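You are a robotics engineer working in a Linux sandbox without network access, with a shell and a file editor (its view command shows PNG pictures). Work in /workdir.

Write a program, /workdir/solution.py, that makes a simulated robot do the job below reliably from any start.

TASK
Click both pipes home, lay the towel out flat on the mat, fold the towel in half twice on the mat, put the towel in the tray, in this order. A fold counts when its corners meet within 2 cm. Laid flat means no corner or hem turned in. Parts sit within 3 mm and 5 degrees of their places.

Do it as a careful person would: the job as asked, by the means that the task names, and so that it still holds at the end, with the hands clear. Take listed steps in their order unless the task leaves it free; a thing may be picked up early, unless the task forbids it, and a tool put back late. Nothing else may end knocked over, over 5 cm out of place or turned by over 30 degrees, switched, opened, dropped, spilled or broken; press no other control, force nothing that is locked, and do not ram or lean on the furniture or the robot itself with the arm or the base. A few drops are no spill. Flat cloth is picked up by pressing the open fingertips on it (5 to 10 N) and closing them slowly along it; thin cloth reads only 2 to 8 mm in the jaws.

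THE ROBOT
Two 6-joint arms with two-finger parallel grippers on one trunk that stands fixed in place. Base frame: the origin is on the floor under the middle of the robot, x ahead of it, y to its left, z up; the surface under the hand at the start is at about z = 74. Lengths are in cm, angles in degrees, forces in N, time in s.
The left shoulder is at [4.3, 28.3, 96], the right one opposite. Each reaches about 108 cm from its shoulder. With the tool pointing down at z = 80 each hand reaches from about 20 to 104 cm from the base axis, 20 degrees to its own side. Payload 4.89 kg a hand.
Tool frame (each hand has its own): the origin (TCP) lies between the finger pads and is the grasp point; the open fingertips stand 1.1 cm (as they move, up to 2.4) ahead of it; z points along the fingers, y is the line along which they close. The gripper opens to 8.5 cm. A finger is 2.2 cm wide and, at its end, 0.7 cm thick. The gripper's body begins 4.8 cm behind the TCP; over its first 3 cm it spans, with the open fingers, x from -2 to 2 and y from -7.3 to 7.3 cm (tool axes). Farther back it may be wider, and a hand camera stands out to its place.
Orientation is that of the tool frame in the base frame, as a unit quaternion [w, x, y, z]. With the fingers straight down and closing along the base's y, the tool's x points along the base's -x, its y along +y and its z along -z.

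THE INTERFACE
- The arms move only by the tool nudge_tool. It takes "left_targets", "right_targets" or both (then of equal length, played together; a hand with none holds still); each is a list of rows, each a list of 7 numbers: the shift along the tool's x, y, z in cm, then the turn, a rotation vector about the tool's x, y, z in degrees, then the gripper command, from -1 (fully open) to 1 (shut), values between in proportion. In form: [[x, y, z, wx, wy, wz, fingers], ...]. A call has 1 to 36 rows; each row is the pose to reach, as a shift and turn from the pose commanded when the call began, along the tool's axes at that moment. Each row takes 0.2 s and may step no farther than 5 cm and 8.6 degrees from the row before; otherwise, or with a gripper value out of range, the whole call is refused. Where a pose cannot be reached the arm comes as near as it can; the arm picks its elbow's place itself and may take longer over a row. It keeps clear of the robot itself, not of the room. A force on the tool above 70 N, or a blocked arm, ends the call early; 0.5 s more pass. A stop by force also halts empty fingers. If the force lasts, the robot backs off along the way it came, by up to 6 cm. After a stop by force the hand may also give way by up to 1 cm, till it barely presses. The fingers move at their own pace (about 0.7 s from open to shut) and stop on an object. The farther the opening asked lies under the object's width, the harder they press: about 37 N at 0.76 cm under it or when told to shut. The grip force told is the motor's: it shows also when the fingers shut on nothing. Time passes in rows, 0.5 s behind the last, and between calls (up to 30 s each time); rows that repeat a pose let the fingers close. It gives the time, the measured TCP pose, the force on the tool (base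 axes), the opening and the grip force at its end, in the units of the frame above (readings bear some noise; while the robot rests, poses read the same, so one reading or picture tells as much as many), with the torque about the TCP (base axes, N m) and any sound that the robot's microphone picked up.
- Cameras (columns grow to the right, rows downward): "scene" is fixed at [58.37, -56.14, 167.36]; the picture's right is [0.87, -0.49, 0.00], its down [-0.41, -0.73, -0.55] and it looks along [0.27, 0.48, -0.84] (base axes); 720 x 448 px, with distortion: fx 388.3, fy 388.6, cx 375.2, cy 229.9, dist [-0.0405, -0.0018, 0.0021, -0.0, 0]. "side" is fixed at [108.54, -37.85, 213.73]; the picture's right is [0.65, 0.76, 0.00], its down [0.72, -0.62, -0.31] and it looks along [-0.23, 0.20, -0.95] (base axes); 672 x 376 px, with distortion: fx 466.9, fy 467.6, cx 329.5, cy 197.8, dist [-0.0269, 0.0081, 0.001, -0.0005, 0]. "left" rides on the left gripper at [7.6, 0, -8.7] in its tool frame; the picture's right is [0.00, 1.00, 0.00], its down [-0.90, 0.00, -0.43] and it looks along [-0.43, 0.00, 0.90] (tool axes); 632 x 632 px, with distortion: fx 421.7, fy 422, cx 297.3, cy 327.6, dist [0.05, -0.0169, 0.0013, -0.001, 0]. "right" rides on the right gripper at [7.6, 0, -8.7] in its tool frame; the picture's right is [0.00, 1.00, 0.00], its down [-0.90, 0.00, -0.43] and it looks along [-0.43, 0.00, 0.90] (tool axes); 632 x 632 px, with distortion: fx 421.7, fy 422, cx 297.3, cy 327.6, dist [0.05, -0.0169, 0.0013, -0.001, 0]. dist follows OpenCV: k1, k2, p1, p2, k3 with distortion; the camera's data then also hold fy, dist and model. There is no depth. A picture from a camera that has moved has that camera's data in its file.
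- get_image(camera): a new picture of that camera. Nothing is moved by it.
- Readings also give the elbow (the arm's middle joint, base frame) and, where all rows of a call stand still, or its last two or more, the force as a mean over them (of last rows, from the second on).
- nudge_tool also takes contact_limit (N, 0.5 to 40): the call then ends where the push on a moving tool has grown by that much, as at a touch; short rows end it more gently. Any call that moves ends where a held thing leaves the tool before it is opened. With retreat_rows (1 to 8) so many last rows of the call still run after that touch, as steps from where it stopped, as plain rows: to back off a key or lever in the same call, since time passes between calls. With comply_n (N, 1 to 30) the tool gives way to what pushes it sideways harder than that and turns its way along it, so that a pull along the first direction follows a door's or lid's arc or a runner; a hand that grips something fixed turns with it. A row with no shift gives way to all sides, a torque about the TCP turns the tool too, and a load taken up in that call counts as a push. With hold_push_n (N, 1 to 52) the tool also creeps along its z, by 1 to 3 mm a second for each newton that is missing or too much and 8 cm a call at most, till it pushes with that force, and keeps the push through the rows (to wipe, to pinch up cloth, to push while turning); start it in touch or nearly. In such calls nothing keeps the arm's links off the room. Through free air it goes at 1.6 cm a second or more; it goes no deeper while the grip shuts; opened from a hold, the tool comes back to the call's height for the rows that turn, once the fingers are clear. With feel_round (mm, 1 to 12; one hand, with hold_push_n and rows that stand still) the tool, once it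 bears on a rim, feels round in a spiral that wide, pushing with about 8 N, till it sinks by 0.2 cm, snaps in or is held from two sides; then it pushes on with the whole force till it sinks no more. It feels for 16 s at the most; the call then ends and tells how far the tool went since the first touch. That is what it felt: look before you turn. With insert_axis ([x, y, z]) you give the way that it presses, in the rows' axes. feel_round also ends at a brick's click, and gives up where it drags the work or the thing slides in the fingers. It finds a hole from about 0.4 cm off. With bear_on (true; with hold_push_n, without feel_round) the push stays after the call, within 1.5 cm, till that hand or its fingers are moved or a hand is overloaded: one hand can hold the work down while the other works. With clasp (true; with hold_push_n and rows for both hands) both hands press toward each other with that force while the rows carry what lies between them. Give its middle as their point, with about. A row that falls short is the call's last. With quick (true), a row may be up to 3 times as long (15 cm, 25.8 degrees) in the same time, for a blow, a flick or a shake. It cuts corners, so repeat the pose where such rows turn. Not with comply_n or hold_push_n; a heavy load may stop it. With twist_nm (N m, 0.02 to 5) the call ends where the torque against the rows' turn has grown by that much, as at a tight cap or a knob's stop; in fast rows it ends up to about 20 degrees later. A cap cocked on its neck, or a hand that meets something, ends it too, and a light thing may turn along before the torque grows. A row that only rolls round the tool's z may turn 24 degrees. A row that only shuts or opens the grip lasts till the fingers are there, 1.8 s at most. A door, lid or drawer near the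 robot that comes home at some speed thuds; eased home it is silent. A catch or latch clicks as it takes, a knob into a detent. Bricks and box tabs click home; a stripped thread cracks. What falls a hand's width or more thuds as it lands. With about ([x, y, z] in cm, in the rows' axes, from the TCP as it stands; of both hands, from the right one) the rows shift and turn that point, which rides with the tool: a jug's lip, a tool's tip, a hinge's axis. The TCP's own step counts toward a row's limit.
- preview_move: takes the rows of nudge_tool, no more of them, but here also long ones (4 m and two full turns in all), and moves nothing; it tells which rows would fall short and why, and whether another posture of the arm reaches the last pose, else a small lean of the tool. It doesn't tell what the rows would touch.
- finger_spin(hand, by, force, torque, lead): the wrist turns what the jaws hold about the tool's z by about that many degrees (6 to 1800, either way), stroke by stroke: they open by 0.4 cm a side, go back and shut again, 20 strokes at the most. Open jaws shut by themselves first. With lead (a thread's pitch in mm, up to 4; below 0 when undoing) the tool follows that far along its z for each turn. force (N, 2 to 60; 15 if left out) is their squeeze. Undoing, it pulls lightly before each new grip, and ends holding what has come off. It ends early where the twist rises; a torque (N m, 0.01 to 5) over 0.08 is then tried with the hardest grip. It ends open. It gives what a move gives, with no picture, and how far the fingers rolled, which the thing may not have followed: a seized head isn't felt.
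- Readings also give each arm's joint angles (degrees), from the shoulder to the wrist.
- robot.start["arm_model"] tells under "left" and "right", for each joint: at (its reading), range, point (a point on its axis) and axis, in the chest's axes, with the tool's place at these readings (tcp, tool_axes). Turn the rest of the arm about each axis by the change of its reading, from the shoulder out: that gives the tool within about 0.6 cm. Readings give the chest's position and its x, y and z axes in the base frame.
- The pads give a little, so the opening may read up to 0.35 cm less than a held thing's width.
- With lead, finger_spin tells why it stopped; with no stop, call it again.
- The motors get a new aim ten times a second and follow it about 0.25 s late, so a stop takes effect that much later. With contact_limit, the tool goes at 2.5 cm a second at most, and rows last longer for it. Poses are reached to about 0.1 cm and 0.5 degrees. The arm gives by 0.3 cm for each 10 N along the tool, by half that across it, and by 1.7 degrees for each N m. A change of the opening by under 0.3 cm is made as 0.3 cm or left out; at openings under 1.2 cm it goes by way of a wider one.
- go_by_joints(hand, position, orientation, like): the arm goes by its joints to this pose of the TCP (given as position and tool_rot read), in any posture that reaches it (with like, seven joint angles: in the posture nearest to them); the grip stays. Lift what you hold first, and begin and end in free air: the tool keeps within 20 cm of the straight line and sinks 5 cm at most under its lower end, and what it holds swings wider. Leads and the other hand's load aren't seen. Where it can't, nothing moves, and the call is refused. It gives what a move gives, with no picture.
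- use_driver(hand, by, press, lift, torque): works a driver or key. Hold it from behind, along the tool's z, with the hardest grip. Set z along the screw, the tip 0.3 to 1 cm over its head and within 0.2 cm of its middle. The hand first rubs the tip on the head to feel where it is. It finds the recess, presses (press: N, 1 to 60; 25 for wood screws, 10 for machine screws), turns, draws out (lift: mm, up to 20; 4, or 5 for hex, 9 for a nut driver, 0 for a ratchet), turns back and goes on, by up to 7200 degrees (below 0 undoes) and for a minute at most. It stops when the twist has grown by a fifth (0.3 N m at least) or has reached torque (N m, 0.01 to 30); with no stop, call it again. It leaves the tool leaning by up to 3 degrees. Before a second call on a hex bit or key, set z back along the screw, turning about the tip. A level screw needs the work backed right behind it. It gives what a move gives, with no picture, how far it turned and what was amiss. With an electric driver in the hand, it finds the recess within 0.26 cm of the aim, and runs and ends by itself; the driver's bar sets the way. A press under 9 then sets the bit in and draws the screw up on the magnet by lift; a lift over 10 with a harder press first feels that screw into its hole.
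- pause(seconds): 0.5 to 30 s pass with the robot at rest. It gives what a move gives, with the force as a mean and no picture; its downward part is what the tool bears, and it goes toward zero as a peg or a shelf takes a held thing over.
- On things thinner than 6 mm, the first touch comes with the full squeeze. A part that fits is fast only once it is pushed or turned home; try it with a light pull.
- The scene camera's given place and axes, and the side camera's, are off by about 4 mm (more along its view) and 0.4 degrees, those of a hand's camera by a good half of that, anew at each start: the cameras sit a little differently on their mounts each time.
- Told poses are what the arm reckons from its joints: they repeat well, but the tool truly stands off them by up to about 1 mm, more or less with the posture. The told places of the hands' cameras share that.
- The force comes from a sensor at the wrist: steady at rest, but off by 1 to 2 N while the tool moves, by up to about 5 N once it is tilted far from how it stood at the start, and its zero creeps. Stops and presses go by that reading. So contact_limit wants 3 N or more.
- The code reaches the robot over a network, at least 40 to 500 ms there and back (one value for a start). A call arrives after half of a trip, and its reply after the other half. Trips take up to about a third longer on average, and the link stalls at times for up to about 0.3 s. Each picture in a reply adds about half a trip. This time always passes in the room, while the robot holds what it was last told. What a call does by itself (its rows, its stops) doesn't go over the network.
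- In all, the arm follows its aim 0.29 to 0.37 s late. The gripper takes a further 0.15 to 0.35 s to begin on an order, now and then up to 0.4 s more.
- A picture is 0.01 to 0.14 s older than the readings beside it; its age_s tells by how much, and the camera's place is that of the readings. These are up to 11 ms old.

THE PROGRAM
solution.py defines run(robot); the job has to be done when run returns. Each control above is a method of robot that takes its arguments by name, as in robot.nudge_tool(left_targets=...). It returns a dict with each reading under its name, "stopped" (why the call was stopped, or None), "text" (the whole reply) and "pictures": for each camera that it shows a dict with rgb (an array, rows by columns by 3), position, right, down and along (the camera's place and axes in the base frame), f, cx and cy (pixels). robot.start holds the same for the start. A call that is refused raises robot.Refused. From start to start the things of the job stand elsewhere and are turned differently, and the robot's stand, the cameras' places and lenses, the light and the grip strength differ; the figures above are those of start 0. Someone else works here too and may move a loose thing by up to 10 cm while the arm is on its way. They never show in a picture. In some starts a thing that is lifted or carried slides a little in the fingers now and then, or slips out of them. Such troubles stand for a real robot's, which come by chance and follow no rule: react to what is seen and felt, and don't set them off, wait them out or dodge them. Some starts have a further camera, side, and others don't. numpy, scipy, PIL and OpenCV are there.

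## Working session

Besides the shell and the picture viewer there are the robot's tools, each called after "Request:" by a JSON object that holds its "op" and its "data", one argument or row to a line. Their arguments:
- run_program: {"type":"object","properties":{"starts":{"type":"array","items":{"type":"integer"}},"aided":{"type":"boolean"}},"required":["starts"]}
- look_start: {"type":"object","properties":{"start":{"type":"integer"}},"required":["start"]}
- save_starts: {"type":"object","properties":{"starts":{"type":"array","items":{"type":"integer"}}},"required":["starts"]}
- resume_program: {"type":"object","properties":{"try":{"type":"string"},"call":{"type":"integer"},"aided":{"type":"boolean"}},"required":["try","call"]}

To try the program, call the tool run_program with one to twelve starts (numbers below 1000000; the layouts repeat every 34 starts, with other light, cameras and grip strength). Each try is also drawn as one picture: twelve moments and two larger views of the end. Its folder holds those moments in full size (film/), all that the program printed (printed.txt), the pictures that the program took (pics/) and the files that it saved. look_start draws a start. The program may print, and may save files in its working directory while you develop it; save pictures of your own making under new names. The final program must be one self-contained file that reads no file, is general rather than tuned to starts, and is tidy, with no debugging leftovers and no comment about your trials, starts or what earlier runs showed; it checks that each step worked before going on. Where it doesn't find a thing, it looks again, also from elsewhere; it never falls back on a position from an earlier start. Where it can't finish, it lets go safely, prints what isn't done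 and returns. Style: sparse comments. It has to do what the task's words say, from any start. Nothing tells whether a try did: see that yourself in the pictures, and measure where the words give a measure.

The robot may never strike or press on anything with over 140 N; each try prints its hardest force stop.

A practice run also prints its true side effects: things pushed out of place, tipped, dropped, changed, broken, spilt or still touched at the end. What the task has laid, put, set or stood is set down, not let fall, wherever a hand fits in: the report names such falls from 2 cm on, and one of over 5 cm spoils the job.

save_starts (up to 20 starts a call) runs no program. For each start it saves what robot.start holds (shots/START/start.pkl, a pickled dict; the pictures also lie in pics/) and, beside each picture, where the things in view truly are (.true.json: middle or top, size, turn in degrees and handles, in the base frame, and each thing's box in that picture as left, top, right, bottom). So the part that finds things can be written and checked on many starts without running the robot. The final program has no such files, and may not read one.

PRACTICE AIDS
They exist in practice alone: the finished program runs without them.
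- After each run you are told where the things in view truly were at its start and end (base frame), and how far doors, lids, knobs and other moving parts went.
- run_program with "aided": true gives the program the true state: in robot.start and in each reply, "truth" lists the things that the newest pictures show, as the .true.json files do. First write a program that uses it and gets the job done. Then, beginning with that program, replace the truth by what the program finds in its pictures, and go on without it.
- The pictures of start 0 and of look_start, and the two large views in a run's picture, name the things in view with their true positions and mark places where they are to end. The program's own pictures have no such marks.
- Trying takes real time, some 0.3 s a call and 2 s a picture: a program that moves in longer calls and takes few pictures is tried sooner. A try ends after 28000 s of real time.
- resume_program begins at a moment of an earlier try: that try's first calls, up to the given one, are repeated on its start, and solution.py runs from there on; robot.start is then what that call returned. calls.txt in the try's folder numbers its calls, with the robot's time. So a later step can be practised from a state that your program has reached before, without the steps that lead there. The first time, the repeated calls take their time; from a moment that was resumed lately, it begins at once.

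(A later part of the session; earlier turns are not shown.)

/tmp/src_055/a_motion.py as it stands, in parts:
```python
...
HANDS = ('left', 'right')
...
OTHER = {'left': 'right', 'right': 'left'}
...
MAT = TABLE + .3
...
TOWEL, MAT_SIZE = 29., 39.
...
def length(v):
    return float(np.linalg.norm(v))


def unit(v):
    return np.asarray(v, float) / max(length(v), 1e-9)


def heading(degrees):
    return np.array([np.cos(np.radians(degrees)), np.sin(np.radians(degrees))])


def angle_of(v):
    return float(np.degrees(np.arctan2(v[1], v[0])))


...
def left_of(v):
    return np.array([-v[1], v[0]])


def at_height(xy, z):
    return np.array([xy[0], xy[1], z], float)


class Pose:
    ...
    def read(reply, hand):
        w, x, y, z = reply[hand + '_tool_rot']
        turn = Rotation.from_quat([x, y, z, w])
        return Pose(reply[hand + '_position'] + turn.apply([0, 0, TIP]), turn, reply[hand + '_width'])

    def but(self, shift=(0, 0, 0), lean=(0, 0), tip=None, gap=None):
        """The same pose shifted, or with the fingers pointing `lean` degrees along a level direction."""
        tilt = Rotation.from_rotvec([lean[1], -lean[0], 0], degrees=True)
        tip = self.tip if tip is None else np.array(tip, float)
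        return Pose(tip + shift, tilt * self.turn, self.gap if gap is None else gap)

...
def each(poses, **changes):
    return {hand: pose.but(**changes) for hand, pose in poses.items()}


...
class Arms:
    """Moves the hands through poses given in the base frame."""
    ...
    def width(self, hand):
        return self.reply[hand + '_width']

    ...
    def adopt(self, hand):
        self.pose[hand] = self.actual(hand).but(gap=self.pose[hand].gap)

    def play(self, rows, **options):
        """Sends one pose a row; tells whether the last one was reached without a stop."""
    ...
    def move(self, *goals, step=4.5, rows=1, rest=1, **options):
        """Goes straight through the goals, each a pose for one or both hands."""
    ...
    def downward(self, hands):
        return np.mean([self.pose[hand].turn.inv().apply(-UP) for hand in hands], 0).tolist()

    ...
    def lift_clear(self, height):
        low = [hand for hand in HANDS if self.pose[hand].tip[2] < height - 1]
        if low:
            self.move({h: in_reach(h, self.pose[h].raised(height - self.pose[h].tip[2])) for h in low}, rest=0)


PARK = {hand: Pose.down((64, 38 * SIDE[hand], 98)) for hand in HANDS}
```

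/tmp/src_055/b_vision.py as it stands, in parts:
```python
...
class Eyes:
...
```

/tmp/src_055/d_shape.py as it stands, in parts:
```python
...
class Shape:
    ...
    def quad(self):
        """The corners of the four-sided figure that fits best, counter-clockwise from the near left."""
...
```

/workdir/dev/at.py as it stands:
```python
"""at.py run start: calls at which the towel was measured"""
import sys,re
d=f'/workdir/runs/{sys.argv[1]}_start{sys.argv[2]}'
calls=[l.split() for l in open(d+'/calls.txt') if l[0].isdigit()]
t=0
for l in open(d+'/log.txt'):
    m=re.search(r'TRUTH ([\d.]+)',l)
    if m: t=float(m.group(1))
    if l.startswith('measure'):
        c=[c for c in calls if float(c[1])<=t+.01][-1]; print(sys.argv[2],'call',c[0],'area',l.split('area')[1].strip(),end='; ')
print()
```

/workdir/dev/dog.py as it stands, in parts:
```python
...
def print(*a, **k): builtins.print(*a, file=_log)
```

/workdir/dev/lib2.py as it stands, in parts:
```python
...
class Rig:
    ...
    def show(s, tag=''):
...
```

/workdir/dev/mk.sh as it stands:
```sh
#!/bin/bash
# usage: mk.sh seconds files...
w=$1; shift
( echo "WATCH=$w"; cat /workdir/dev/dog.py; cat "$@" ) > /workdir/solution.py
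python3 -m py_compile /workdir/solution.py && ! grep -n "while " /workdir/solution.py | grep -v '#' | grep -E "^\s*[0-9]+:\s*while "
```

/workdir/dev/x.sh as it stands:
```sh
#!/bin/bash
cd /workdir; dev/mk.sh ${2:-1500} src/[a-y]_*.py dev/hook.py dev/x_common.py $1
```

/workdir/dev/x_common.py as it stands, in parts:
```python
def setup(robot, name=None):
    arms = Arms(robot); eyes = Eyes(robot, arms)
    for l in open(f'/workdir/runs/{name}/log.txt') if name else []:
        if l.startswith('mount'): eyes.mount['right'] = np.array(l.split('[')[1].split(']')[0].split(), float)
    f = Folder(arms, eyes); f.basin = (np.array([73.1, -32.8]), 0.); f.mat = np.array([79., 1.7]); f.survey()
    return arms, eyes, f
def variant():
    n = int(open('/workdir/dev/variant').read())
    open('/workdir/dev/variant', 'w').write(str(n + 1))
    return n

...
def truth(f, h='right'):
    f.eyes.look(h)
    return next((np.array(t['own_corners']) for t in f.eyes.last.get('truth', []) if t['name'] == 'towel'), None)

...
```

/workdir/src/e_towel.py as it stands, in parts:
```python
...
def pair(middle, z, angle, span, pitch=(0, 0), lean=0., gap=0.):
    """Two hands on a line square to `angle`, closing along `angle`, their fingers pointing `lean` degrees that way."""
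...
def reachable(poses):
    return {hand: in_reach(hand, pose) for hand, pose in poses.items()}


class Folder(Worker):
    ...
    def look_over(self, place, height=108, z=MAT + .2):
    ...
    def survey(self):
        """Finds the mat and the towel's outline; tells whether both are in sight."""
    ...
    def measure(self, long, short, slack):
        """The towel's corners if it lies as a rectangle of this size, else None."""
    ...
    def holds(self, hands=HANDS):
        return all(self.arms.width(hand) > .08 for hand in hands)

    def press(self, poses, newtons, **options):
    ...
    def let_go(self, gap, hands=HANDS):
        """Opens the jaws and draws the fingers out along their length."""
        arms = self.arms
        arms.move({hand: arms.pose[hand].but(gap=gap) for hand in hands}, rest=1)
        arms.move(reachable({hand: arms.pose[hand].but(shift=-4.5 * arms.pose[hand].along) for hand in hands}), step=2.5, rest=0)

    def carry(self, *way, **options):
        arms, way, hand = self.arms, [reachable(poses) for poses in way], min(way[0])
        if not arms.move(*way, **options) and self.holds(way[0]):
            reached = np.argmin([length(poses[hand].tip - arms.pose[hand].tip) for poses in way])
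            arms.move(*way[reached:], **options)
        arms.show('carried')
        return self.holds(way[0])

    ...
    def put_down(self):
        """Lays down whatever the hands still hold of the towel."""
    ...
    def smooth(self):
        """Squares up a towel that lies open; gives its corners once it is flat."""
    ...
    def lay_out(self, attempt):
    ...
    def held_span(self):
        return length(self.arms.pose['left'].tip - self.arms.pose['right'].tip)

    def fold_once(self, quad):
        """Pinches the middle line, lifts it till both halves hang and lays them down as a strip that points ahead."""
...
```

```bash
cd /workdir; for s in 128 129 131 133; do grep -B3 -A1 "^measure" runs/055_start$s/log.txt | grep -E "TRUTH|measure" | sed -e 's/; .*//' | cut -c1-220 | head -12 | tail -7; echo; done; sed -n 1,200p runs/055_start131/log.txt | sed -n '/area 4[0-9][0-9]/,$p' | cut -c1-260 | head -40
```

```text
measure [[64.1, 16.4], [65.8, -13.1], [94.7, -11.5], [93.2, 17.9]] sides [29.5 29.  29.4 29.1] diag 41.4 41.3 strays [0.4 0.5] area 856
      TRUTH 190.4 towel ([[91.7, -7.8, 75.2], [62.5, -7.8, 74.9], [62.4, -7.7, 74.6], [91.7, -7.4, 74.6]], 'top', 75.4, 'D', [29.2, 0.3, 29.3, 0.7, 29.3, 29.2])
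measure [[62.0, 7.1], [62.4, -7.6], [91.8, -7.5], [91.7, 7.1]] sides [14.7 29.4 14.6 29.7] diag 33.2 32.8 strays [0.3 0.3] area 433
      TRUTH 215.9 towel ([[92.5, -7.6, 75.1], [63.3, -7.8, 75.3], [63.2, -7.0, 74.5], [92.5, -7.3, 74.6]], 'top', 75.3, 'D', [29.2, 1.1, 29.3, 0.6, 29.3, 29.2])
measure [[63.1, 7.1], [63.5, -7.7], [92.7, -7.4], [92.3, 7.2]] sides [14.8 29.2 14.6 29.2] diag 32.9 32.4 strays [0.3 0.2] area 429
measure [[63.1, 7.1], [63.5, -7.7], [92.7, -7.4], [92.3, 7.2]] sides [14.8 29.2 14.6 29.2] diag 32.9 32.4 strays [0.3 0.2] area 429
      TRUTH 243.1 towel ([[93.6, -7.5, 75.2], [92.7, -2.6, 75.0], [91.4, -2.9, 75.0], [93.6, -7.1, 74.6]], 'top', 76.3, 'D', [5.0, 1.3, 4.8, 0.7, 5.1, 4.6])

      TRUTH 156.4 towel ([[93.9, 17.1, 74.7], [94.5, -12.2, 74.9], [65.0, -13.1, 74.4], [64.4, 16.2, 74.4]], 'top', 75.0, 'D', [29.3, 29.5, 29.3, 29.5, 41.8, 41.4])
measure [[64.4, 16.2], [65.3, -13.3], [94.3, -12.5], [93.5, 16.7]] sides [29.5 29.  29.2 29.1] diag 41.4 41.3 strays [0.4 0.3] area 854
measure [[64.4, 16.2], [65.3, -13.3], [94.3, -12.5], [93.5, 16.7]] sides [29.5 29.  29.2 29.1] diag 41.4 41.3 strays [0.4 0.3] area 854
      TRUTH 188.9 towel ([[92.3, -8.2, 75.4], [63.3, -8.1, 75.3], [63.0, -7.6, 74.9], [92.2, -7.8, 75.0]], 'top', 75.6, 'D', [29.0, 0.7, 29.2, 0.6, 29.3, 28.9])
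measure [[62.7, 6.6], [62.9, -7.9], [92.4, -8.0], [92.2, 6.6]] sides [14.5 29.4 14.6 29.5] diag 33.1 32.7 strays [0.4 0.3] area 430
      TRUTH 215.3 towel ([[92.9, -8.1, 75.2], [92.4, -8.3, 75.2], [91.2, -8.3, 75.1], [92.9, -7.8, 74.8]], 'top', 76.3, 'D', [0.5, 1.2, 1.8, 0.5, 1.7, 0.8])
measure [[78.0, 6.4], [78.2, -8.6], [92.9, -8.1], [92.5, 6.6]] sides [15.  14.8 14.7 14.5] diag 20.8 20.8 strays [0.3 0.1] area 217

measure [[64.1, 16.1], [65.6, -13.3], [94.1, -11.6], [93.2, 17.3]] sides [29.4 28.5 28.9 29.1] diag 40.8 41.2 strays [0.5 0.4] area 840
      TRUTH 187.1 towel ([[91.7, -8.3, 75.4], [62.9, -8.4, 74.9], [62.3, -8.0, 74.8], [91.5, -8.2, 74.9]], 'top', 75.7, 'D', [28.8, 0.7, 29.2, 0.5, 29.4, 28.6])
measure [[62.2, 6.4], [62.4, -8.1], [91.6, -8.3], [91.7, 6.3]] sides [14.5 29.3 14.6 29.4] diag 32.8 32.7 strays [0.4 0.4] area 426
      TRUTH 212.9 towel ([[91.7, -8.3, 75.4], [62.5, -8.1, 74.7], [62.3, -7.1, 74.6], [91.5, -8.2, 74.9]], 'top', 75.9, 'D', [29.2, 1.0, 29.2, 0.5, 29.4, 29.0])
measure [[63.4, 6.6], [62.4, -8.1], [91.7, -8.3], [91.6, 6.2]] sides [14.7 29.2 14.5 28.2] diag 31.9 32.5 strays [0.5 0.3] area 419
measure [[63.4, 6.6], [62.4, -8.1], [91.7, -8.3], [91.6, 6.2]] sides [14.7 29.2 14.5 28.2] diag 31.9 32.5 strays [0.5 0.3] area 419
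      TRUTH 240.9 towel ([[91.4, -8.7, 74.9], [92.0, -8.2, 75.0], [91.3, -7.3, 75.4], [91.2, -8.6, 74.5]], 'top', 76.1, 'D', [0.8, 1.2, 1.6, 0.5, 1.5, 1.0])

      TRUTH 150.8 towel ([[93.9, 17.3, 74.8], [94.4, -11.7, 74.7], [64.8, -12.8, 74.4], [64.8, 16.3, 74.4]], 'top', 75.1, 'D', [29.0, 29.6, 29.1, 29.1, 41.9, 40.7])
measure [[64.4, 16.3], [65.5, -13.2], [94.1, -11.8], [93.6, 17.1]] sides [29.5 28.6 28.8 29.2] diag 40.8 41.2 strays [0.6 0.4] area 842
measure [[64.4, 16.3], [65.5, -13.2], [94.1, -11.8], [93.6, 17.1]] sides [29.5 28.6 28.8 29.2] diag 40.8 41.2 strays [0.6 0.4] area 842
      TRUTH 185.6 towel ([[92.0, -8.1, 75.5], [63.1, -8.1, 75.0], [62.6, -7.7, 74.8], [91.6, -7.8, 75.2]], 'top', 75.6, 'D', [28.9, 0.7, 29.0, 0.6, 29.4, 28.5])
measure [[62.4, 6.8], [62.6, -7.8], [92.1, -7.9], [91.7, 6.7]] sides [14.6 29.5 14.6 29.3] diag 33.1 32.6 strays [0.4 0.3] area 429
      TRUTH 212.7 towel ([[93.7, -7.4, 75.1], [93.6, -7.7, 75.2], [92.5, -7.2, 75.8], [93.3, -7.2, 74.7]], 'top', 76.3, 'D', [0.3, 1.3, 1.4, 0.6, 1.4, 0.8])
measure [[77.1, 5.0], [79.1, -9.6], [93.9, -7.3], [91.3, 7.3]] sides [14.7 14.9 14.9 14.3] diag 20.8 20.8 strays [0.4 0.2] area 216

measure [[62.2, 6.4], [62.4, -8.1], [91.6, -8.3], [91.7, 6.3]] sides [14.5 29.3 14.6 29.4] diag 32.8 32.7 strays [0.4 0.4] area 426
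lies_as [(0, 24), (0, 15)]
pinched t 199.9 | l [66.8, 4.15, 78.15] F[-2.1, 0.0, -0.4] w0.2 | r [66.97, -6.14, 77.65] F[-0.5, 0.3, 0.4] w0.2  
carried t 201.7 | l [71.65, 4.26, 82.81] F[-1.4, 0.1, -0.4] w0.2 | r [71.72, -6.03, 82.81] F[-0.1, 0.5, -0.1] w0.2  
      TRUTH 201.7 towel ([[91.7, -8.3, 75.4], [71.6, -8.1, 84.1], [63.9, -4.6, 77.5], [91.5, -8.2, 74.9]], 'top', 84.1, 'D', [21.9, 10.7, 28.0, 0.5, 28.1, 21.9])
left behind 6.0 63
      TRUTH 212.9 towel ([[91.7, -8.3, 75.4], [62.5, -8.1, 74.7], [62.3, -7.1, 74.6], [91.5, -8.2, 74.9]], 'top', 75.9, 'D', [29.2, 1.0, 29.2, 0.5, 29.4, 29.0])
   blob [123.2  -6.1] 1045 0.043 0.99 False
   blob [77.3 -0.8] 419 0.115 0.99 True
measure [[63.4, 6.6], [62.4, -8.1], [91.7, -8.3], [91.6, 6.2]] sides [14.7 29.2 14.5 28.2] diag 31.9 32.5 strays [0.5 0.3] area 419
measure [[63.4, 6.6], [62.4, -8.1], [91.7, -8.3], [91.6, 6.2]] sides [14.7 29.2 14.5 28.2] diag 31.9 32.5 strays [0.5 0.3] area 419
lies_as [(0, 24), (0, 14)]
pinched t 225.9 | l [67.74, 4.17, 78.14] F[-1.7, -0.3, -1.0] w0.23 | r [67.13, -6.14, 77.67] F[0.1, 0.8, 0.1] w0.23  
carried t 227.7 | l [72.73, 4.39, 82.8] F[-1.3, -0.8, -0.8] w0.23 | r [71.98, -5.98, 82.79] F[-0.1, 1.2, 0.0] w0.23  
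      TRUTH 227.7 towel ([[91.5, -8.5, 75.4], [71.9, -8.0, 83.4], [71.9, -7.1, 83.0], [91.2, -8.4, 74.9]], 'top', 84.3, 'D', [21.2, 1.0, 21.0, 0.6, 21.1, 21.1])
left behind 0.0 63
carried t 231.1 | l [87.14, 4.28, 79.8] F[-1.0, -0.5, -0.4] w0.23 | r [87.09, -6.08, 79.8] F[-0.6, 1.1, -0.3] w0.23  
      TRUTH 231.1 towel ([[91.4, -8.6, 75.4], [87.2, -8.2, 80.2], [87.1, -7.2, 79.9], [91.2, -8.5, 74.9]], 'top', 81.3, 'D', [6.4, 1.0, 6.6, 0.5, 6.4, 6.6])
# shift [ 0.2  0.2  0.1  0.1  0.1  0.   0.   0.  -0.1]
# shift [-0.1 -0.1 -0.1 -0.1 -0.1 -0.2]
carried t 232.9 | l [89.87, 4.13, 76.3] F[-0.7, 0.0, -0.6] w0.23 | r [89.88, -6.23, 76.36] F[-0.9, 0.6, 0.3] w0.23  
      TRUTH 240.9 towel ([[91.4, -8.7, 74.9], [92.0, -8.2, 75.0], [91.3, -7.3, 75.4], [91.2, -8.6, 74.5]], 'top', 76.1, 'D', [0.8, 1.2, 1.6, 0.5, 1.5, 1.0])
   blob [123.2  -6.3] 1038 0.043 0.99 False
   blob [85.1 -0.6] 213 0.144 0.99 True
measure [[78.6, 7.6], [77.6, -7.2], [92.1, -8.7], [92.8, 6.2]] sides [14.9 14.6 14.9 14.3] diag 21.2 20.2 strays [0.6 0.1] area 213
# top [-0.2  0.6] -4 1.0
# basin [ 73.1 -33.1   0.9]
lies_as [(0, 39), (0, 37)]
pinched t 259.3 | r [86.47, -1.57, 77.83] F[-0.6, 0.1, -0.5] w1.13  
carried t 261.7 | r [86.95, 3.41, 92.81] F[0.0, 0.3, 0.1] w1.13  
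carried t 265.9 | r [74.41, -25.05, 91.56] F[-0.1, -0.3, 0.1] w1.13  
      TRUTH 265.9 towel ([[79.0, -27.5, 93.6], [79.7, -27.3, 93.7], [79.6, -25.5, 94.2], [78.4, -27.8, 92.6]], 'top', 94.5, 'D', [0.7, 1.9, 3.0, 1.2, 2.2, 1.8])
      TRUTH 269.1 towel ([[86.8, -49.5, 103.1], [87.5, -49.4, 103.2], [87.5, -47.6, 103.7], [86.2, -49.8, 102.1]], 'top', 103.9, 'D', [0.7, 1.9, 3.0, 1.2, 2.1, 1.7])
# basin [ 73.2 -33.   -0.2]
carried t 273.5 | r [74.66, -25.02, 91.62] F[-0.4, 0.4, -0.3] w1.13  
      TRUTH 273.5 towel ([[79.3, -27.5, 93.6], [79.9, -27.4, 93.7], [79.9, -25.6, 94.3], [78.7, -27.8, 92.6]], 'top', 94.5, 'D', [0.6, 1.9, 3.0, 1.2, 2.1, 1.7])
      TRUTH 276.8 towel ([[86.9, -49.4, 103.0], [87.6, -49.4, 103.1], [87.6, -47.5, 103.7], [86.3, -49.8, 102.1]], 'top', 103.9, 'D', [0.7, 2.0, 3.1, 1.2, 2.1, 1.7])
# basin [ 73.2 -33.   -0.1]
carried t 281.1 | r [74.59, -25.04, 91.58] F[-0.6, 0.3, -0.4] w1.13  
carried t 285.5 | r [74.65, -36.27, 76.19] F[-0.3, 0.4, -0.2] w1.09  
```

```bash
cd /workdir; cat > dev/x2.py <<'EOF'
def to_strip_x(robot):
    arms = Arms(robot); eyes = Eyes(robot, arms); f = Folder(arms, eyes); f.basin = (np.array([73.1, -32.8]), 0.)
    arms.lift_clear(100); arms.move(PARK); f.survey(); f.look_over(f.mat); f.survey()
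    for a in range(3):
        f.lay_out(a); f.put_down(); f.survey(); q = f.smooth()
        if q is not None: break
    else: return None
    f.fold_once(q)
    return f

def scoop2(f, poses, way, newtons, tilt, lift, shut_rows=4, step=.35):
    arms = f.arms
    f.press(poses, newtons)
    gap = max(pose.gap for pose in poses.values())
    steps = [(g, gap - max(g, .6)) for g in [*np.arange(gap - step, 1.25, -step), *[0] * shut_rows]]
    rows = {hand: [arms.pose[hand].but(gap=g, shift=at_height(shut / 2 * way, 0), lean=tilt * shut / (gap - .6) * way) for g, shut in steps] for hand in poses}
    arms.play(rows, hold_push_n=newtons, insert_axis=arms.downward(poses))
    lifted = arms.move({hand: arms.pose[hand].but(shift=lift, gap=0) for hand in poses}, step=.9)
    for hand in poses: arms.adopt(hand)
    return lifted and f.holds(poses)

def cyc(f, name, depth, gap, newtons, lean, tilt, inset=(2.2, 2.2), pitch=(25, 0)):
    arms = f.arms
    f.survey(); quad = f.measure(TOWEL, TOWEL / 2, 1.3); C0 = truth(f)
    if quad is None or length(C0[1] - C0[2]) > 1.6: print('# strip spoiled'); return False
    near, far = quad[:2].mean(0), quad[2:].mean(0)
    way, first = unit(far - near), angle_of(quad[0] - quad[1]) - 90
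    near = near + (inset[1] - inset[0]) / 2 * left_of(way)
    poses = pair(near + (depth - gap / 2) * way, MAT + .1, first, length(quad[0] - quad[1]) - sum(inset), pitch, lean, gap)
    wide = {hand: pose.but(shift=at_height(4 * unit(pose.tip[:2] - poses[OTHER[hand]].tip[:2]), 13)) for hand, pose in poses.items()}
    arms.move(reachable(wide), reachable(each(poses, shift=(0, 0, 6))))
    held = scoop2(f, poses, heading(first), newtons, tilt, at_height(2.5 * way, 3.5))
    w0 = [arms.width(h) for h in HANDS]; span = f.held_span()
    held = held and f.carry(pair(near + 9.4 * way, MAT + 8.5, first, span, pitch, 5), step=1.8)
    C = truth(f); both = min(C[1, 2], C[2, 2]) > 80.5 and length(C[1] - C[2]) < 3
    tip = arms.pose['right'].tip
    res = 'OK' if both and held else 'MISS' if held else 'LOST'
    info = f'pre {(C0[2] - C0[1])[:2].round(1)} hem {(C0[1, 0] - quad[1][0]):.1f} w {w0} top {(C[1] - tip).round(1)} bot {(C[2] - tip).round(1)}'
    if res == 'OK':
        ok = f.carry(pair(far - 13.3 * way, MAT + 10.4, first, span, (27, 5)), pair(far - 7.8 * way, MAT + 8, first, span, (28, 10), -4), pair(far - 4.5 * way, MAT + 5.5, first, span, (28, 10), -6), step=1.8)
        C = truth(f); info += f' end {(C[2] - C[1]).round(1)} {(C[1] - arms.pose["right"].tip).round(1)}'
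        if not ok or length(C[1] - C[2]) > 3: res = 'LATE'
        f.carry(pair(far - 12 * way, MAT + 10, first, span, pitch), pair(near + 9.4 * way, MAT + 8, first, span, pitch, 5), step=2.5, rest=0)
    print('# CYC', name, res, info)
    back = np.clip(63.2 - near[0], -1.5, 1.)
    arms.move(*[each(poses, shift=at_height(ahead * way, rise), lean=25 * way, gap=0) for ahead, rise in ((3, 4), (depth / 2 - .8 + back, 1.2))], step=1.5)
    f.let_go(max(2.6, depth))
    return True

VARIANTS = dict(A=(2.3, 3., 9, 6, 6), B=(2.3, 3., 15, 4, 2), C=(2.9, 3.6, 15, 3.5, 2.5), D=(1.7, 2.6, 15, 4.5, 2), E=(3.5, 4.2, 15, 3, 3), F=(2.9, 3.6, 9, 6, 6))
def run(robot):
    n = variant()
    f = to_strip_x(robot)
    if f is None: return
    names = list(VARIANTS)
    for i in range(9):
        name = names[(n + i) % len(names)]
        if not cyc(f, name, *VARIANTS[name]): break
EOF
sed -i 's/^def run(robot):\n    arms, eyes/&/' dev/x2.py; echo 0 > dev/variant; dev/x.sh dev/x2.py 3000; cat dev/dog.py
```

```text
import os, threading
def _bark():
    say('WATCHDOG', flush=True); os._exit(3)
_dog = threading.Timer(WATCH, _bark); _dog.daemon = True; _dog.start()
import builtins
_log = open('log.txt', 'w', buffering=1)
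say = builtins.print
def print(*a, **k): builtins.print(*a, file=_log)
```

Request:
{"op": "run_program", "data": {
  "starts": [112,113,114,115,116,117,118,119,120,121,122,123],
  "aided": true
}}

```text
start 112: the program ran to its end; ended at 272 s after 130 calls; force stops 0; side effects: none; picture: runs/068_start112/film.png
truly, at the start (base frame, cm): overflow pipe middle [95.1, -25.3, 76.6], turned -178.0 degrees; overflow pipe middle [95.3, -32.3, 76.6], turned -178.0 degrees; towel middle [77.6, 34.7, 75.7], its own corners [[74.4, 43.0, 74.1], [81.9, 38.4, 74.1], [79.9, 20.9, 74.5], [66.4, 36.3, 74.2]], 32% lying open; mat top [79.0, 1.7, 74.3], turned -90.0 degrees; wet tray top [73.1, -32.8, 74.4], turned -90.0 degrees; tray middle [76.0, -32.8, 75.4], turned -90.0 degrees; pipe holder middle [95.2, -28.8, 74.8], turned -88.0 degrees
truly, at the end (base frame, cm): overflow pipe middle [95.1, -25.3, 76.6], turned -178.0 degrees; overflow pipe middle [95.3, -32.3, 76.6], turned -178.0 degrees; towel middle [76.6, -0.9, 74.6], its own corners [[91.0, -8.4, 75.0], [62.1, -7.3, 74.8], [62.1, -7.1, 74.7], [91.1, -8.1, 74.6]], 50% lying open; mat top [79.0, 1.7, 74.3], turned -90.0 degrees; wet tray top [73.1, -32.8, 74.4], turned -90.0 degrees

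start 113: the program ran to its end; ended at 160 s after 88 calls; force stops 0; side effects: none; picture: runs/068_start113/film.png
truly, at the start (base frame, cm): overflow pipe middle [95.5, -29.3, 76.6], turned -178.0 degrees; overflow pipe middle [95.7, -36.3, 76.6], turned -178.0 degrees; towel middle [77.6, 34.7, 75.7], its own corners [[74.4, 43.0, 74.1], [81.9, 38.4, 74.1], [79.9, 20.9, 74.5], [66.4, 36.3, 74.2]], 32% lying open; mat top [79.0, 1.7, 74.3], turned -90.0 degrees; wet tray top [73.1, -32.8, 74.4], turned -90.0 degrees; tray middle [76.0, -32.8, 75.4], turned -90.0 degrees; pipe holder middle [95.6, -32.8, 74.8], turned -88.0 degrees
truly, at the end (base frame, cm): overflow pipe middle [95.5, -29.3, 76.6], turned -178.0 degrees; overflow pipe middle [95.7, -36.3, 76.6], turned -178.0 degrees; towel middle [76.6, -0.5, 74.6], its own corners [[91.2, -7.4, 75.3], [62.9, -7.2, 76.0], [62.4, -7.2, 74.9], [91.3, -7.2, 75.0]], 48% lying open; mat top [79.0, 1.7, 74.3], turned -90.0 degrees; wet tray top [73.1, -32.8, 74.4], turned -90.0 degrees

start 114: the program ran to its end; ended at 205 s after 107 calls; force stops 0; side effects: none; picture: runs/068_start114/film.png
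truly, at the start (base frame, cm): overflow pipe middle [97.0, -29.5, 76.6], turned 169.0 degrees; overflow pipe middle [95.6, -36.4, 76.6], turned 169.0 degrees; towel middle [77.6, 34.7, 75.7], its own corners [[74.4, 43.0, 74.1], [81.9, 38.4, 74.1], [79.9, 20.9, 74.5], [66.4, 36.4, 74.2]], 32% lying open; mat top [79.0, 1.7, 74.3], turned -90.0 degrees; wet tray top [73.2, -32.8, 74.4], turned -90.0 degrees; tray middle [76.0, -32.8, 75.4], turned -90.0 degrees
truly, at the end (base frame, cm): overflow pipe middle [97.0, -29.5, 76.6], turned 169.0 degrees; overflow pipe middle [95.6, -36.4, 76.6], turned 169.0 degrees; towel middle [76.6, -0.6, 74.6], its own corners [[91.1, -7.8, 75.3], [62.0, -6.9, 75.8], [62.2, -6.1, 75.5], [91.0, -7.7, 75.0]], 50% lying open; mat top [79.0, 1.7, 74.3], turned -90.0 degrees; wet tray top [73.2, -32.8, 74.4], turned -90.0 degrees

start 115: the program ran to its end; ended at 200 s after 104 calls; force stops 0; side effects: none; picture: runs/068_start115/film.png
truly, at the start (base frame, cm): overflow pipe middle [95.4, -29.6, 76.6], turned 176.0 degrees; overflow pipe middle [94.9, -36.5, 76.6], turned 176.0 degrees; towel middle [77.6, 34.7, 75.7], its own corners [[74.4, 43.0, 74.1], [81.9, 38.4, 74.1], [79.9, 20.9, 74.5], [66.4, 36.4, 74.2]], 32% lying open; mat top [79.0, 1.7, 74.3], turned -90.0 degrees; wet tray top [73.2, -32.8, 74.4], turned -90.0 degrees; tray middle [76.0, -32.8, 75.4], turned -90.0 degrees
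truly, at the end (base frame, cm): overflow pipe middle [95.4, -29.6, 76.6], turned 176.0 degrees; overflow pipe middle [94.9, -36.5, 76.6], turned 176.0 degrees; towel middle [76.8, -1.1, 74.6], its own corners [[91.5, -8.0, 75.2], [62.6, -7.8, 75.9], [62.5, -7.0, 75.1], [91.4, -7.7, 74.8]], 49% lying open; mat top [79.0, 1.7, 74.3], turned -90.0 degrees; wet tray top [73.2, -32.8, 74.4], turned -90.0 degrees

start 116: the program ran to its end; ended at 376 s after 179 calls; force stops 0; side effects: none; picture: runs/068_start116/film.png
truly, at the start (base frame, cm): overflow pipe middle [96.2, -23.7, 76.6], turned 178.0 degrees; overflow pipe middle [96.0, -30.7, 76.6], turned 178.0 degrees; towel middle [77.6, 34.7, 75.7], its own corners [[74.4, 43.0, 74.1], [81.9, 38.4, 74.1], [79.9, 20.9, 74.5], [66.4, 36.3, 74.2]], 32% lying open; mat top [79.0, 1.7, 74.3], turned -90.0 degrees; wet tray top [73.1, -32.8, 74.4], turned -90.0 degrees
truly, at the end (base frame, cm): overflow pipe middle [96.2, -23.7, 76.6], turned 178.0 degrees; overflow pipe middle [96.0, -30.7, 76.6], turned 178.0 degrees; towel middle [76.6, -0.4, 74.6], its own corners [[90.5, -8.5, 75.3], [61.8, -5.5, 76.3], [62.0, -4.9, 75.6], [90.5, -8.2, 74.5]], 49% lying open; mat top [79.0, 1.7, 74.3], turned -90.0 degrees; wet tray top [73.1, -32.8, 74.4], turned -90.0 degrees

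start 117: the program ran to its end; ended at 221 s after 107 calls; force stops 0; side effects: none; picture: runs/068_start117/film.png
truly, at the start (base frame, cm): overflow pipe middle [97.0, -29.0, 76.6], turned 174.0 degrees; overflow pipe middle [96.2, -36.0, 76.6], turned 174.0 degrees; towel middle [77.6, 34.7, 75.7], its own corners [[74.4, 43.0, 74.1], [81.9, 38.4, 74.1], [79.9, 20.9, 74.5], [66.4, 36.4, 74.2]], 32% lying open; mat top [79.0, 1.7, 74.3], turned -90.0 degrees; wet tray top [73.2, -32.8, 74.4], turned -90.0 degrees; tray middle [76.0, -32.8, 75.4], turned -90.0 degrees
truly, at the end (base frame, cm): overflow pipe middle [97.0, -29.0, 76.6], turned 174.0 degrees; overflow pipe middle [96.2, -36.0, 76.6], turned 174.0 degrees; towel middle [76.6, -1.1, 74.6], its own corners [[91.5, -7.7, 75.1], [62.5, -7.9, 76.3], [63.2, -8.2, 74.4], [91.4, -7.6, 74.7]], 50% lying open; mat top [79.0, 1.7, 74.3], turned -90.0 degrees; wet tray top [73.2, -32.8, 74.4], turned -90.0 degrees

start 118: the program ran to its end; ended at 237 s after 125 calls; force stops 0; side effects: none; picture: runs/068_start118/film.png
truly, at the start (base frame, cm): overflow pipe middle [96.6, -27.7, 76.6], turned 171.0 degrees; overflow pipe middle [95.5, -34.6, 76.6], turned 171.0 degrees; towel middle [77.6, 34.7, 75.7], its own corners [[74.4, 43.0, 74.1], [81.9, 38.4, 74.1], [79.9, 20.9, 74.5], [66.4, 36.3, 74.2]], 32% lying open; mat top [79.0, 1.7, 74.3], turned -90.0 degrees; wet tray top [73.1, -32.8, 74.4], turned -90.0 degrees
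truly, at the end (base frame, cm): overflow pipe middle [96.6, -27.7, 76.6], turned 171.0 degrees; overflow pipe middle [95.5, -34.6, 76.6], turned 171.0 degrees; towel middle [76.8, -1.6, 74.6], its own corners [[91.0, -9.6, 75.3], [61.6, -7.2, 75.5], [61.8, -6.7, 75.1], [91.0, -9.3, 75.0]], 50% lying open; mat top [79.0, 1.7, 74.3], turned -90.0 degrees; wet tray top [73.1, -32.8, 74.4], turned -90.0 degrees

start 119: the program ran to its end; ended at 345 s after 170 calls; force stops 0; side effects: none; picture: runs/068_start119/film.png
truly, at the start (base frame, cm): overflow pipe middle [96.2, -29.9, 76.6], turned 172.0 degrees; overflow pipe middle [95.2, -36.9, 76.6], turned 172.0 degrees; towel middle [77.6, 34.7, 75.7], its own corners [[74.4, 43.0, 74.1], [81.9, 38.4, 74.1], [79.9, 20.9, 74.5], [66.4, 36.3, 74.2]], 32% lying open; mat top [79.0, 1.7, 74.3], turned -90.0 degrees; wet tray top [73.1, -32.8, 74.4], turned -90.0 degrees; tray middle [76.0, -32.8, 75.4], turned -90.0 degrees; pipe holder middle [95.7, -33.4, 74.8], turned -98.0 degrees
truly, at the end (base frame, cm): overflow pipe middle [96.2, -29.9, 76.6], turned 172.0 degrees; overflow pipe middle [95.2, -36.9, 76.6], turned 172.0 degrees; towel middle [75.6, -0.4, 74.6], its own corners [[90.1, -7.8, 75.2], [61.4, -6.5, 76.5], [61.0, -5.4, 74.9], [90.1, -7.7, 75.0]], 48% lying open; mat top [79.0, 1.7, 74.3], turned -90.0 degrees; wet tray top [73.1, -32.8, 74.4], turned -90.0 degrees

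start 120: the program ran to its end; ended at 218 s after 106 calls; force stops 0; side effects: none; picture: runs/068_start120/film.png
truly, at the start (base frame, cm): overflow pipe middle [97.2, -28.2, 76.6], turned 176.0 degrees; overflow pipe middle [96.7, -35.2, 76.6], turned 176.0 degrees; towel middle [77.6, 34.7, 75.7], its own corners [[74.4, 43.0, 74.1], [81.9, 38.4, 74.1], [79.9, 20.9, 74.5], [66.4, 36.3, 74.2]], 32% lying open; mat top [79.0, 1.7, 74.3], turned -90.0 degrees; wet tray top [73.1, -32.8, 74.4], turned -90.0 degrees
truly, at the end (base frame, cm): overflow pipe middle [97.2, -28.2, 76.6], turned 176.0 degrees; overflow pipe middle [96.7, -35.2, 76.6], turned 176.0 degrees; towel middle [77.1, -1.2, 74.6], its own corners [[91.7, -8.3, 75.4], [62.8, -7.6, 76.2], [63.3, -7.2, 75.4], [91.6, -8.1, 75.1]], 47% lying open; mat top [79.0, 1.7, 74.3], turned -90.0 degrees; wet tray top [73.1, -32.8, 74.4], turned -90.0 degrees

start 121: the program ran to its end; ended at 180 s after 88 calls; force stops 0; side effects: none; picture: runs/068_start121/film.png
truly, at the start (base frame, cm): overflow pipe middle [94.8, -23.2, 76.6], turned -174.0 degrees; overflow pipe middle [95.6, -30.2, 76.6], turned -174.0 degrees; towel middle [77.6, 34.7, 75.7], its own corners [[74.4, 43.0, 74.1], [81.9, 38.4, 74.1], [79.9, 20.9, 74.5], [66.4, 36.3, 74.2]], 32% lying open; mat top [79.0, 1.7, 74.3], turned -90.0 degrees; wet tray top [73.1, -32.8, 74.4], turned -90.0 degrees
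truly, at the end (base frame, cm): overflow pipe middle [94.8, -23.2, 76.6], turned -174.0 degrees; overflow pipe middle [95.6, -30.2, 76.6], turned -174.0 degrees; towel middle [78.0, -1.0, 74.6], its own corners [[92.7, -8.1, 75.3], [63.7, -7.7, 74.8], [63.7, -7.4, 74.6], [92.3, -7.8, 75.0]], 49% lying open; mat top [79.0, 1.7, 74.3], turned -90.0 degrees; wet tray top [73.1, -32.8, 74.4], turned -90.0 degrees

start 122: the program ran to its end; ended at 348 s after 182 calls; force stops 0; side effects: none; picture: runs/068_start122/film.png
truly, at the start (base frame, cm): overflow pipe middle [95.2, -25.3, 76.6], turned -160.0 degrees; overflow pipe middle [97.6, -31.9, 76.6], turned -160.0 degrees; towel middle [77.6, 34.7, 75.7], its own corners [[74.4, 43.0, 74.1], [81.9, 38.4, 74.1], [79.9, 20.9, 74.5], [66.4, 36.3, 74.2]], 32% lying open; mat top [79.0, 1.7, 74.3], turned -90.0 degrees; wet tray top [73.1, -32.8, 74.4], turned -90.0 degrees; tray middle [76.0, -32.8, 75.4], turned -90.0 degrees; pipe holder middle [96.4, -28.6, 74.8], turned -70.0 degrees
truly, at the end (base frame, cm): overflow pipe middle [95.2, -25.3, 76.6], turned -160.0 degrees; overflow pipe middle [97.6, -31.9, 76.6], turned -160.0 degrees; towel middle [76.9, 0.3, 74.7], its own corners [[90.8, -7.2, 75.4], [63.4, -6.8, 76.1], [63.7, -5.6, 74.4], [90.8, -6.9, 75.0]], 47% lying open; mat top [79.0, 1.7, 74.3], turned -90.0 degrees; wet tray top [73.1, -32.8, 74.4], turned -90.0 degrees

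start 123: the program ran to its end; ended at 285 s after 130 calls; force stops 0; side effects: none; picture: runs/068_start123/film.png
truly, at the start (base frame, cm): overflow pipe middle [96.7, -26.7, 76.6], turned 170.0 degrees; overflow pipe middle [95.5, -33.6, 76.6], turned 170.0 degrees; towel middle [77.6, 34.7, 75.7], its own corners [[74.4, 43.0, 74.1], [81.9, 38.4, 74.1], [79.9, 20.9, 74.5], [66.4, 36.3, 74.2]], 32% lying open; mat top [79.0, 1.7, 74.3], turned -90.0 degrees; wet tray top [73.1, -32.8, 74.4], turned -90.0 degrees; tray middle [76.0, -32.8, 75.4], turned -90.0 degrees; pipe holder middle [96.1, -30.2, 74.8], turned -100.0 degrees
truly, at the end (base frame, cm): overflow pipe middle [96.7, -26.7, 76.6], turned 170.0 degrees; overflow pipe middle [95.5, -33.6, 76.6], turned 170.0 degrees; towel middle [76.6, 0.8, 74.8], its own corners [[90.4, -7.1, 75.1], [62.8, -6.1, 74.5], [70.2, 3.0, 74.4], [90.4, -6.9, 74.6]], 48% lying open; mat top [79.0, 1.7, 74.3], turned -90.0 degrees; wet tray top [73.1, -32.8, 74.4], turned -90.0 degrees
```

```bash
cd /workdir; for d in runs/068_start*; do echo $d; grep -E "^# (CYC|lay out [12]|strip)|NOT ARR" $d/log.txt | cut -c1-190; done
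```

```text
runs/068_start112
   NOT ARRIVED 187.1 stopped in row 5 (left hand): the held thing left the tool; the commanded pose is now the measured one {'left': [-0.3, 0.0, -1.3], 'right': [-0.5, -0.0, -1.4]}
# CYC D LOST pre [-0.3  0.3] hem -0.2 w [0.19, 0.29] top [-0.1 -1.7  1.7] bot [-0.1 -1.8  1. ]
# CYC E OK pre [0.2 0.2] hem -0.3 w [0.38, 0.26] top [-0.2 -1.1  2.9] bot [-0.2 -0.9  2.1] end [-0.2  0.3 -0.7] [ 0.3 -1.6  2.6]
# CYC F OK pre [0.1 0.2] hem -0.4 w [0.64, 0.48] top [-0.3 -1.5  0.4] bot [-0.2 -1.3  0.5] end [0.2 0.2 0.2] [-0.3 -1.6  0.1]
# strip spoiled
runs/068_start113
# CYC C OK pre [0.  0.2] hem 0.2 w [0.31, 0.41] top [-0.2 -1.2  1.7] bot [-0.  -1.7  0.9] end [ 0.1 -0.3 -1. ] [-0.  -1.5  1.5]
# strip spoiled
runs/068_start114
# CYC B OK pre [-0.2  0.3] hem 0.2 w [0.24, 0.28] top [-0.  -1.3  1.6] bot [-0.1 -0.7  1.3] end [-0.2  0.7 -0.1] [ 0.2 -1.6  1.3]
# CYC C OK pre [0.2 0.4] hem -0.2 w [0.28, 0.28] top [-0.3 -0.8  3. ] bot [-0.2 -0.1  1.1] end [-0.2  0.9 -1.7] [ 0.2 -1.1  2.8]
# strip spoiled
runs/068_start115
# CYC D OK pre [-0.5  0.2] hem 0.7 w [0.2, 0.27] top [ 0.2 -2.3  1.2] bot [-0.  -1.9  0.5] end [-0.3  0.5 -0.6] [ 0.3 -2.5  0.8]
# CYC E MISS pre [0.3 0.4] hem 0.1 w [0.23, 0.9] top [-0.4 -1.3  2.2] bot [-7.2  3.9 -7.6]
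# strip spoiled
runs/068_start116
# CYC A OK pre [-0.3  0.1] hem 0.4 w [0.21, 0.27] top [ 0.1 -1.6  1.3] bot [-0.  -1.7  0.7] end [-0.2  0.  -0.5] [ 0.3 -1.6  1. ]
# CYC B OK pre [-0.1  0.3] hem 0.2 w [0.21, 0.21] top [-0.1 -0.9  1.6] bot [ 0.  -0.8  0. ] end [-0.3  0.3 -1.6] [ 0.2 -1.1  1.4]
# CYC C OK pre [0.6 0. ] hem -0.0 w [0.27, 0.27] top [-0.3 -0.7  2.9] bot [-0.2 -0.4  1.2] end [-0.1  0.4 -1.5] [ 0.1 -1.   2.7]
# CYC D OK pre [-0.5  0.1] hem 0.5 w [0.23, 0.27] top [-0.2 -0.6  1.5] bot [-0.1 -1.   0.3] end [-0.2 -0.5 -1.2] [ 0.1 -0.6  1.4]
# CYC E OK pre [0.2 0.1] hem -0.4 w [0.88, 0.36] top [-0.3 -1.2  3.1] bot [-0.2 -0.4  1.2] end [-0.3  1.  -1.8] [ 0.2 -1.6  2.9]
# CYC F OK pre [0.1 0.9] hem 0.0 w [0.97, 0.27] top [-0.1  0.2  2.7] bot [-0.2 -0.3  1.1] end [-0.3 -0.3 -1.5] [ 0.3 -0.1  2.6]
# strip spoiled
runs/068_start117
# CYC E OK pre [-0.2 -0.1] hem 0.2 w [0.45, 0.45] top [-0.3 -0.8  2.9] bot [-0.3 -2.1  0.4] end [-0.5 -0.9 -2.6] [ 0.2 -1.2  2.6]
# CYC F OK pre [-0.2 -0.2] hem -0.0 w [0.64, 0.8] top [-0.6 -1.   2.1] bot [-0.7 -1.8 -0.2] end [-0.5 -0.5 -2.3] [-0.2 -1.4  2. ]
# strip spoiled
runs/068_start118
# CYC A OK pre [-0.7  0.6] hem 0.8 w [0.17, 0.24] top [-0.1 -1.4  1.4] bot [-0.2 -0.8  1.1] end [ 0.   0.7 -0.1] [ 0.1 -1.7  1.1]
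# CYC B OK pre [0.  0.6] hem 0.1 w [0.17, 0.24] top [-0.1 -1.3  1.4] bot [-0.2 -0.8  1.2] end [-0.1  0.5 -0.1] [ 0.2 -1.4  1.2]
# CYC C OK pre [0.  0.6] hem 0.3 w [0.24, 0.28] top [-0.3 -0.6  2.2] bot [-0.3 -0.5  1.4] end [-0.1  0.3 -0.7] [ 0. -1.  2.]
# strip spoiled
runs/068_start119
   NOT ARRIVED 157.9 None {'left': [0.0, -1.7, -1.7], 'right': [-0.1, -0.1, 0.1]}
# CYC E OK pre [-0.2  0.5] hem 0.5 w [0.43, 0.4] top [-0.1 -0.8  2.9] bot [-0.1 -1.7  0.3] end [-0.5 -0.5 -2.6] [ 0.2 -1.2  2.6]
# CYC F OK pre [-0.2  0. ] hem 0.3 w [0.63, 0.53] top [-0.2 -0.9  1.9] bot [-0.2 -2.  -0.1] end [-0.4 -0.8 -2.1] [ 0.1 -1.1  1.7]
# CYC A OK pre [-0.4 -0.6] hem 0.4 w [0.36, 0.69] top [-0.4 -1.   1.7] bot [-0.1 -2.1  0.4] end [ 0.1 -1.  -1.4] [-0.1 -0.9  1.6]
# CYC B OK pre [-0.7 -0.4] hem 0.7 w [0.49, 0.2] top [-0.2 -1.5  1.3] bot [-0.1 -1.4  0.6] end [-0.1  0.2 -0.7] [ 0.  -1.7  1. ]
# CYC C OK pre [0.  0.2] hem 0.6 w [0.69, 0.79] top [-0.  -1.   2.3] bot [ 0.1 -0.4  1. ] end [-0.2  0.3 -1.5] [ 0.2 -0.7  2.4]
# strip spoiled
runs/068_start120
# CYC B OK pre [-0.2  0.3] hem 0.6 w [0.19, 0.24] top [-0.1 -1.7  1.3] bot [-0.2 -0.7  1. ] end [-0.1  1.1 -0.2] [ 0.2 -2.   1. ]
# CYC C OK pre [ 0.5 -0.1] hem 0.3 w [0.32, 0.24] top [-0.2 -1.1  2.5] bot [-0.1 -0.7  1. ] end [-0.2  0.5 -1.5] [ 0.2 -1.3  2.4]
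# strip spoiled
runs/068_start121
# CYC F OK pre [-0.3  0.3] hem 0.8 w [0.17, 0.24] top [ 0.  -1.8  1. ] bot [ 0.  -1.7  0.2] end [-0.1  0.3 -0.6] [ 0.1 -2.   0.6]
# strip spoiled
runs/068_start122
# CYC F OK pre [-0.3  0.2] hem 0.7 w [0.16, 0.16] top [-0.1 -1.9  1.2] bot [-0.2 -1.9 -0.1] end [-0.3  0.2 -1.2] [ 0.1 -2.1  0.9]
# CYC A MISS pre [-0.1  0.5] hem 0.5 w [0.24, 0.16] top [-0.2 -1.1  0.7] bot [-6.8  4.8 -7.3]
# CYC B OK pre [-0.2  1. ] hem 0.4 w [0.2, 0.2] top [-0.3 -1.4  1.6] bot [-0.5 -0.9 -0.1] end [-0.4  0.8 -1.7] [-0.1 -1.6  1.3]
# CYC C OK pre [0.4 0.6] hem 0.3 w [0.24, 0.16] top [-0.2 -1.6  1.3] bot [-0.6 -1.  -0.6] end [-0.7  1.  -1.6] [ 0.  -2.   0.9]
# CYC D MISS pre [0.7 0.6] hem 0.1 w [0.16, 0.16] top [-0.2 -2.4  0.4] bot [-8.2  3.8 -7.7]
# CYC E OK pre [-0.2  1.1] hem 0.5 w [0.24, 0.76] top [-0.7 -1.6  2.6] bot [-0.5 -0.9 -0.3] end [-0.3  1.2 -2.7] [-0.2 -2.1  2.4]
# strip spoiled
runs/068_start123
# CYC C OK pre [-0.3  0.3] hem 0.3 w [0.61, 0.29] top [-0.1 -1.1  2.3] bot [-0.2 -1.1  1.3] end [-0.2  0.2 -0.9] [ 0.3 -1.5  2. ]
# CYC D MISS pre [0.2 0.2] hem 0.1 w [0.25, 0.21] top [-0.2 -0.9  1.6] bot [-7.8  5.1 -8.3]
# CYC E OK pre [0.1 0.7] hem -0.1 w [0.32, 1.01] top [-0.8 -1.3  1.2] bot [0.  0.7 1.2] end [0.8 2.2 0.2] [-0.6 -1.6  1.1]
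# strip spoiled
```

```bash
cd /workdir; python3 dev/at.py 068 116; python3 dev/at.py 068 122; cat dev/crop.py | head -20; python3 - <<'EOF'
s=open('/workdir/dev/x2.py').read()
s=s[:s.index('VARIANTS')]
open('/workdir/dev/x_c2.py','w').write(s)
EOF
cat > dev/x3.py <<'EOF'
def slow(f, depth, gap, newtons, lean, tilt, inset=(2.2, 2.2), pitch=(25, 0)):
    arms = f.arms
    quad = f.measure(TOWEL, TOWEL / 2, 1.3); C0 = truth(f)
    near, far = quad[:2].mean(0), quad[2:].mean(0)
    way, first = unit(far - near), angle_of(quad[0] - quad[1]) - 90
    near = near + (inset[1] - inset[0]) / 2 * left_of(way)
    poses = pair(near + (depth - gap / 2) * way, MAT + .1, first, length(quad[0] - quad[1]) - sum(inset), pitch, lean, gap)
    wide = {hand: pose.but(shift=at_height(4 * unit(pose.tip[:2] - poses[OTHER[hand]].tip[:2]), 13)) for hand, pose in poses.items()}
    arms.move(reachable(wide), reachable(each(poses, shift=(0, 0, 6))))
    f.press(poses, newtons, bear_on=True); truth(f); arms.show('pressed')
    base = dict(arms.pose); way = heading(first)
    for g in [*np.arange(gap - .35, 1.25, -.35), 0]:
        shut = gap - max(g, .6)
        rows = {hand: [base[hand].but(tip=at_height(base[hand].tip[:2], arms.pose[hand].tip[2]), gap=g, shift=at_height(shut / 2 * way, 0), lean=tilt * shut / (gap - .6) * way)] * 3 for hand in poses}
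        arms.play(rows, hold_push_n=newtons, insert_axis=arms.downward(poses), bear_on=True); truth(f); arms.show(f'g{g:.2f}')
    arms.move({hand: arms.pose[hand].but(shift=at_height(2.5 * way, 3.5), gap=0) for hand in poses}, step=.9); truth(f); arms.show('lifted')
def run(robot):
    arms, eyes, f = setup(robot)
    slow(f, 2.3, 3., 15, 4, 2)
EOF
dev/mk.sh 900 src/[a-y]_*.py dev/hook.py dev/x_common.py dev/x_c2.py dev/x3.py
```

```text
116 call 46 area 844; 116 call 55 area 863; 116 call 55 area 863; 116 call 69 area 439; 116 call 87 area 428; 116 call 105 area 428; 116 call 123 area 425; 116 call 141 area 424; 116 call 159 area 422; 116 call 177 area 421; 
122 call 46 area 851; 122 call 55 area 861; 122 call 64 area 871; 122 call 64 area 871; 122 call 78 area 438; 122 call 96 area 426; 122 call 111 area 431; 122 call 129 area 431; 122 call 147 area 431; 122 call 162 area 433; 122 call 180 area 412; 
import cv2,sys,numpy as np
from mont import mont
x,y,s=map(int,sys.argv[1:4]); cols=int(sys.argv[4]); fs=sys.argv[5:]
mont([cv2.resize(cv2.imread(f)[y:y+s,x:x+s],None,fx=3,fy=3,interpolation=cv2.INTER_CUBIC) for f in fs],cols,min(480,1800//cols),'/workdir/dev/m.png',[f.split('/')[-3][:3]+'/'+f.split('/')[-1][:-4] for f in fs])
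```

Request:
{"op": "resume_program", "data": {
  "try": "068_start122",
  "call": 77,
  "aided": true
}}

```text
start 122: the program ran to its end; ended at 183 s after 20 calls; force stops 0; side effects: wick is still touched; picture: runs/069_start122/film.png
truly, at the start (base frame, cm): overflow pipe middle [95.2, -25.3, 76.6], turned -160.0 degrees; overflow pipe middle [97.6, -31.9, 76.6], turned -160.0 degrees; towel middle [77.6, 34.7, 75.7], its own corners [[74.4, 43.0, 74.1], [81.9, 38.4, 74.1], [79.9, 20.9, 74.5], [66.4, 36.3, 74.2]], 32% lying open; mat top [79.0, 1.7, 74.3], turned -90.0 degrees; wet tray top [73.1, -32.8, 74.4], turned -90.0 degrees; tray middle [76.0, -32.8, 75.4], turned -90.0 degrees; pipe holder middle [96.4, -28.6, 74.8], turned -70.0 degrees
truly, at the end (base frame, cm): overflow pipe middle [95.2, -25.3, 76.6], turned -160.0 degrees; overflow pipe middle [97.6, -31.9, 76.6], turned -160.0 degrees; towel middle [78.2, -0.9, 75.0], its own corners [[92.3, -7.8, 75.4], [67.0, -7.7, 78.7], [66.9, -7.3, 78.2], [92.2, -7.5, 75.1]], 45% lying open; mat top [79.0, 1.7, 74.3], turned -90.0 degrees; wet tray top [73.1, -32.8, 74.4], turned -90.0 degrees; tray middle [76.0, -32.8, 75.4], turned -90.0 degrees; pipe holder middle [96.4, -28.6, 74.8], turned -70.0 degrees
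```

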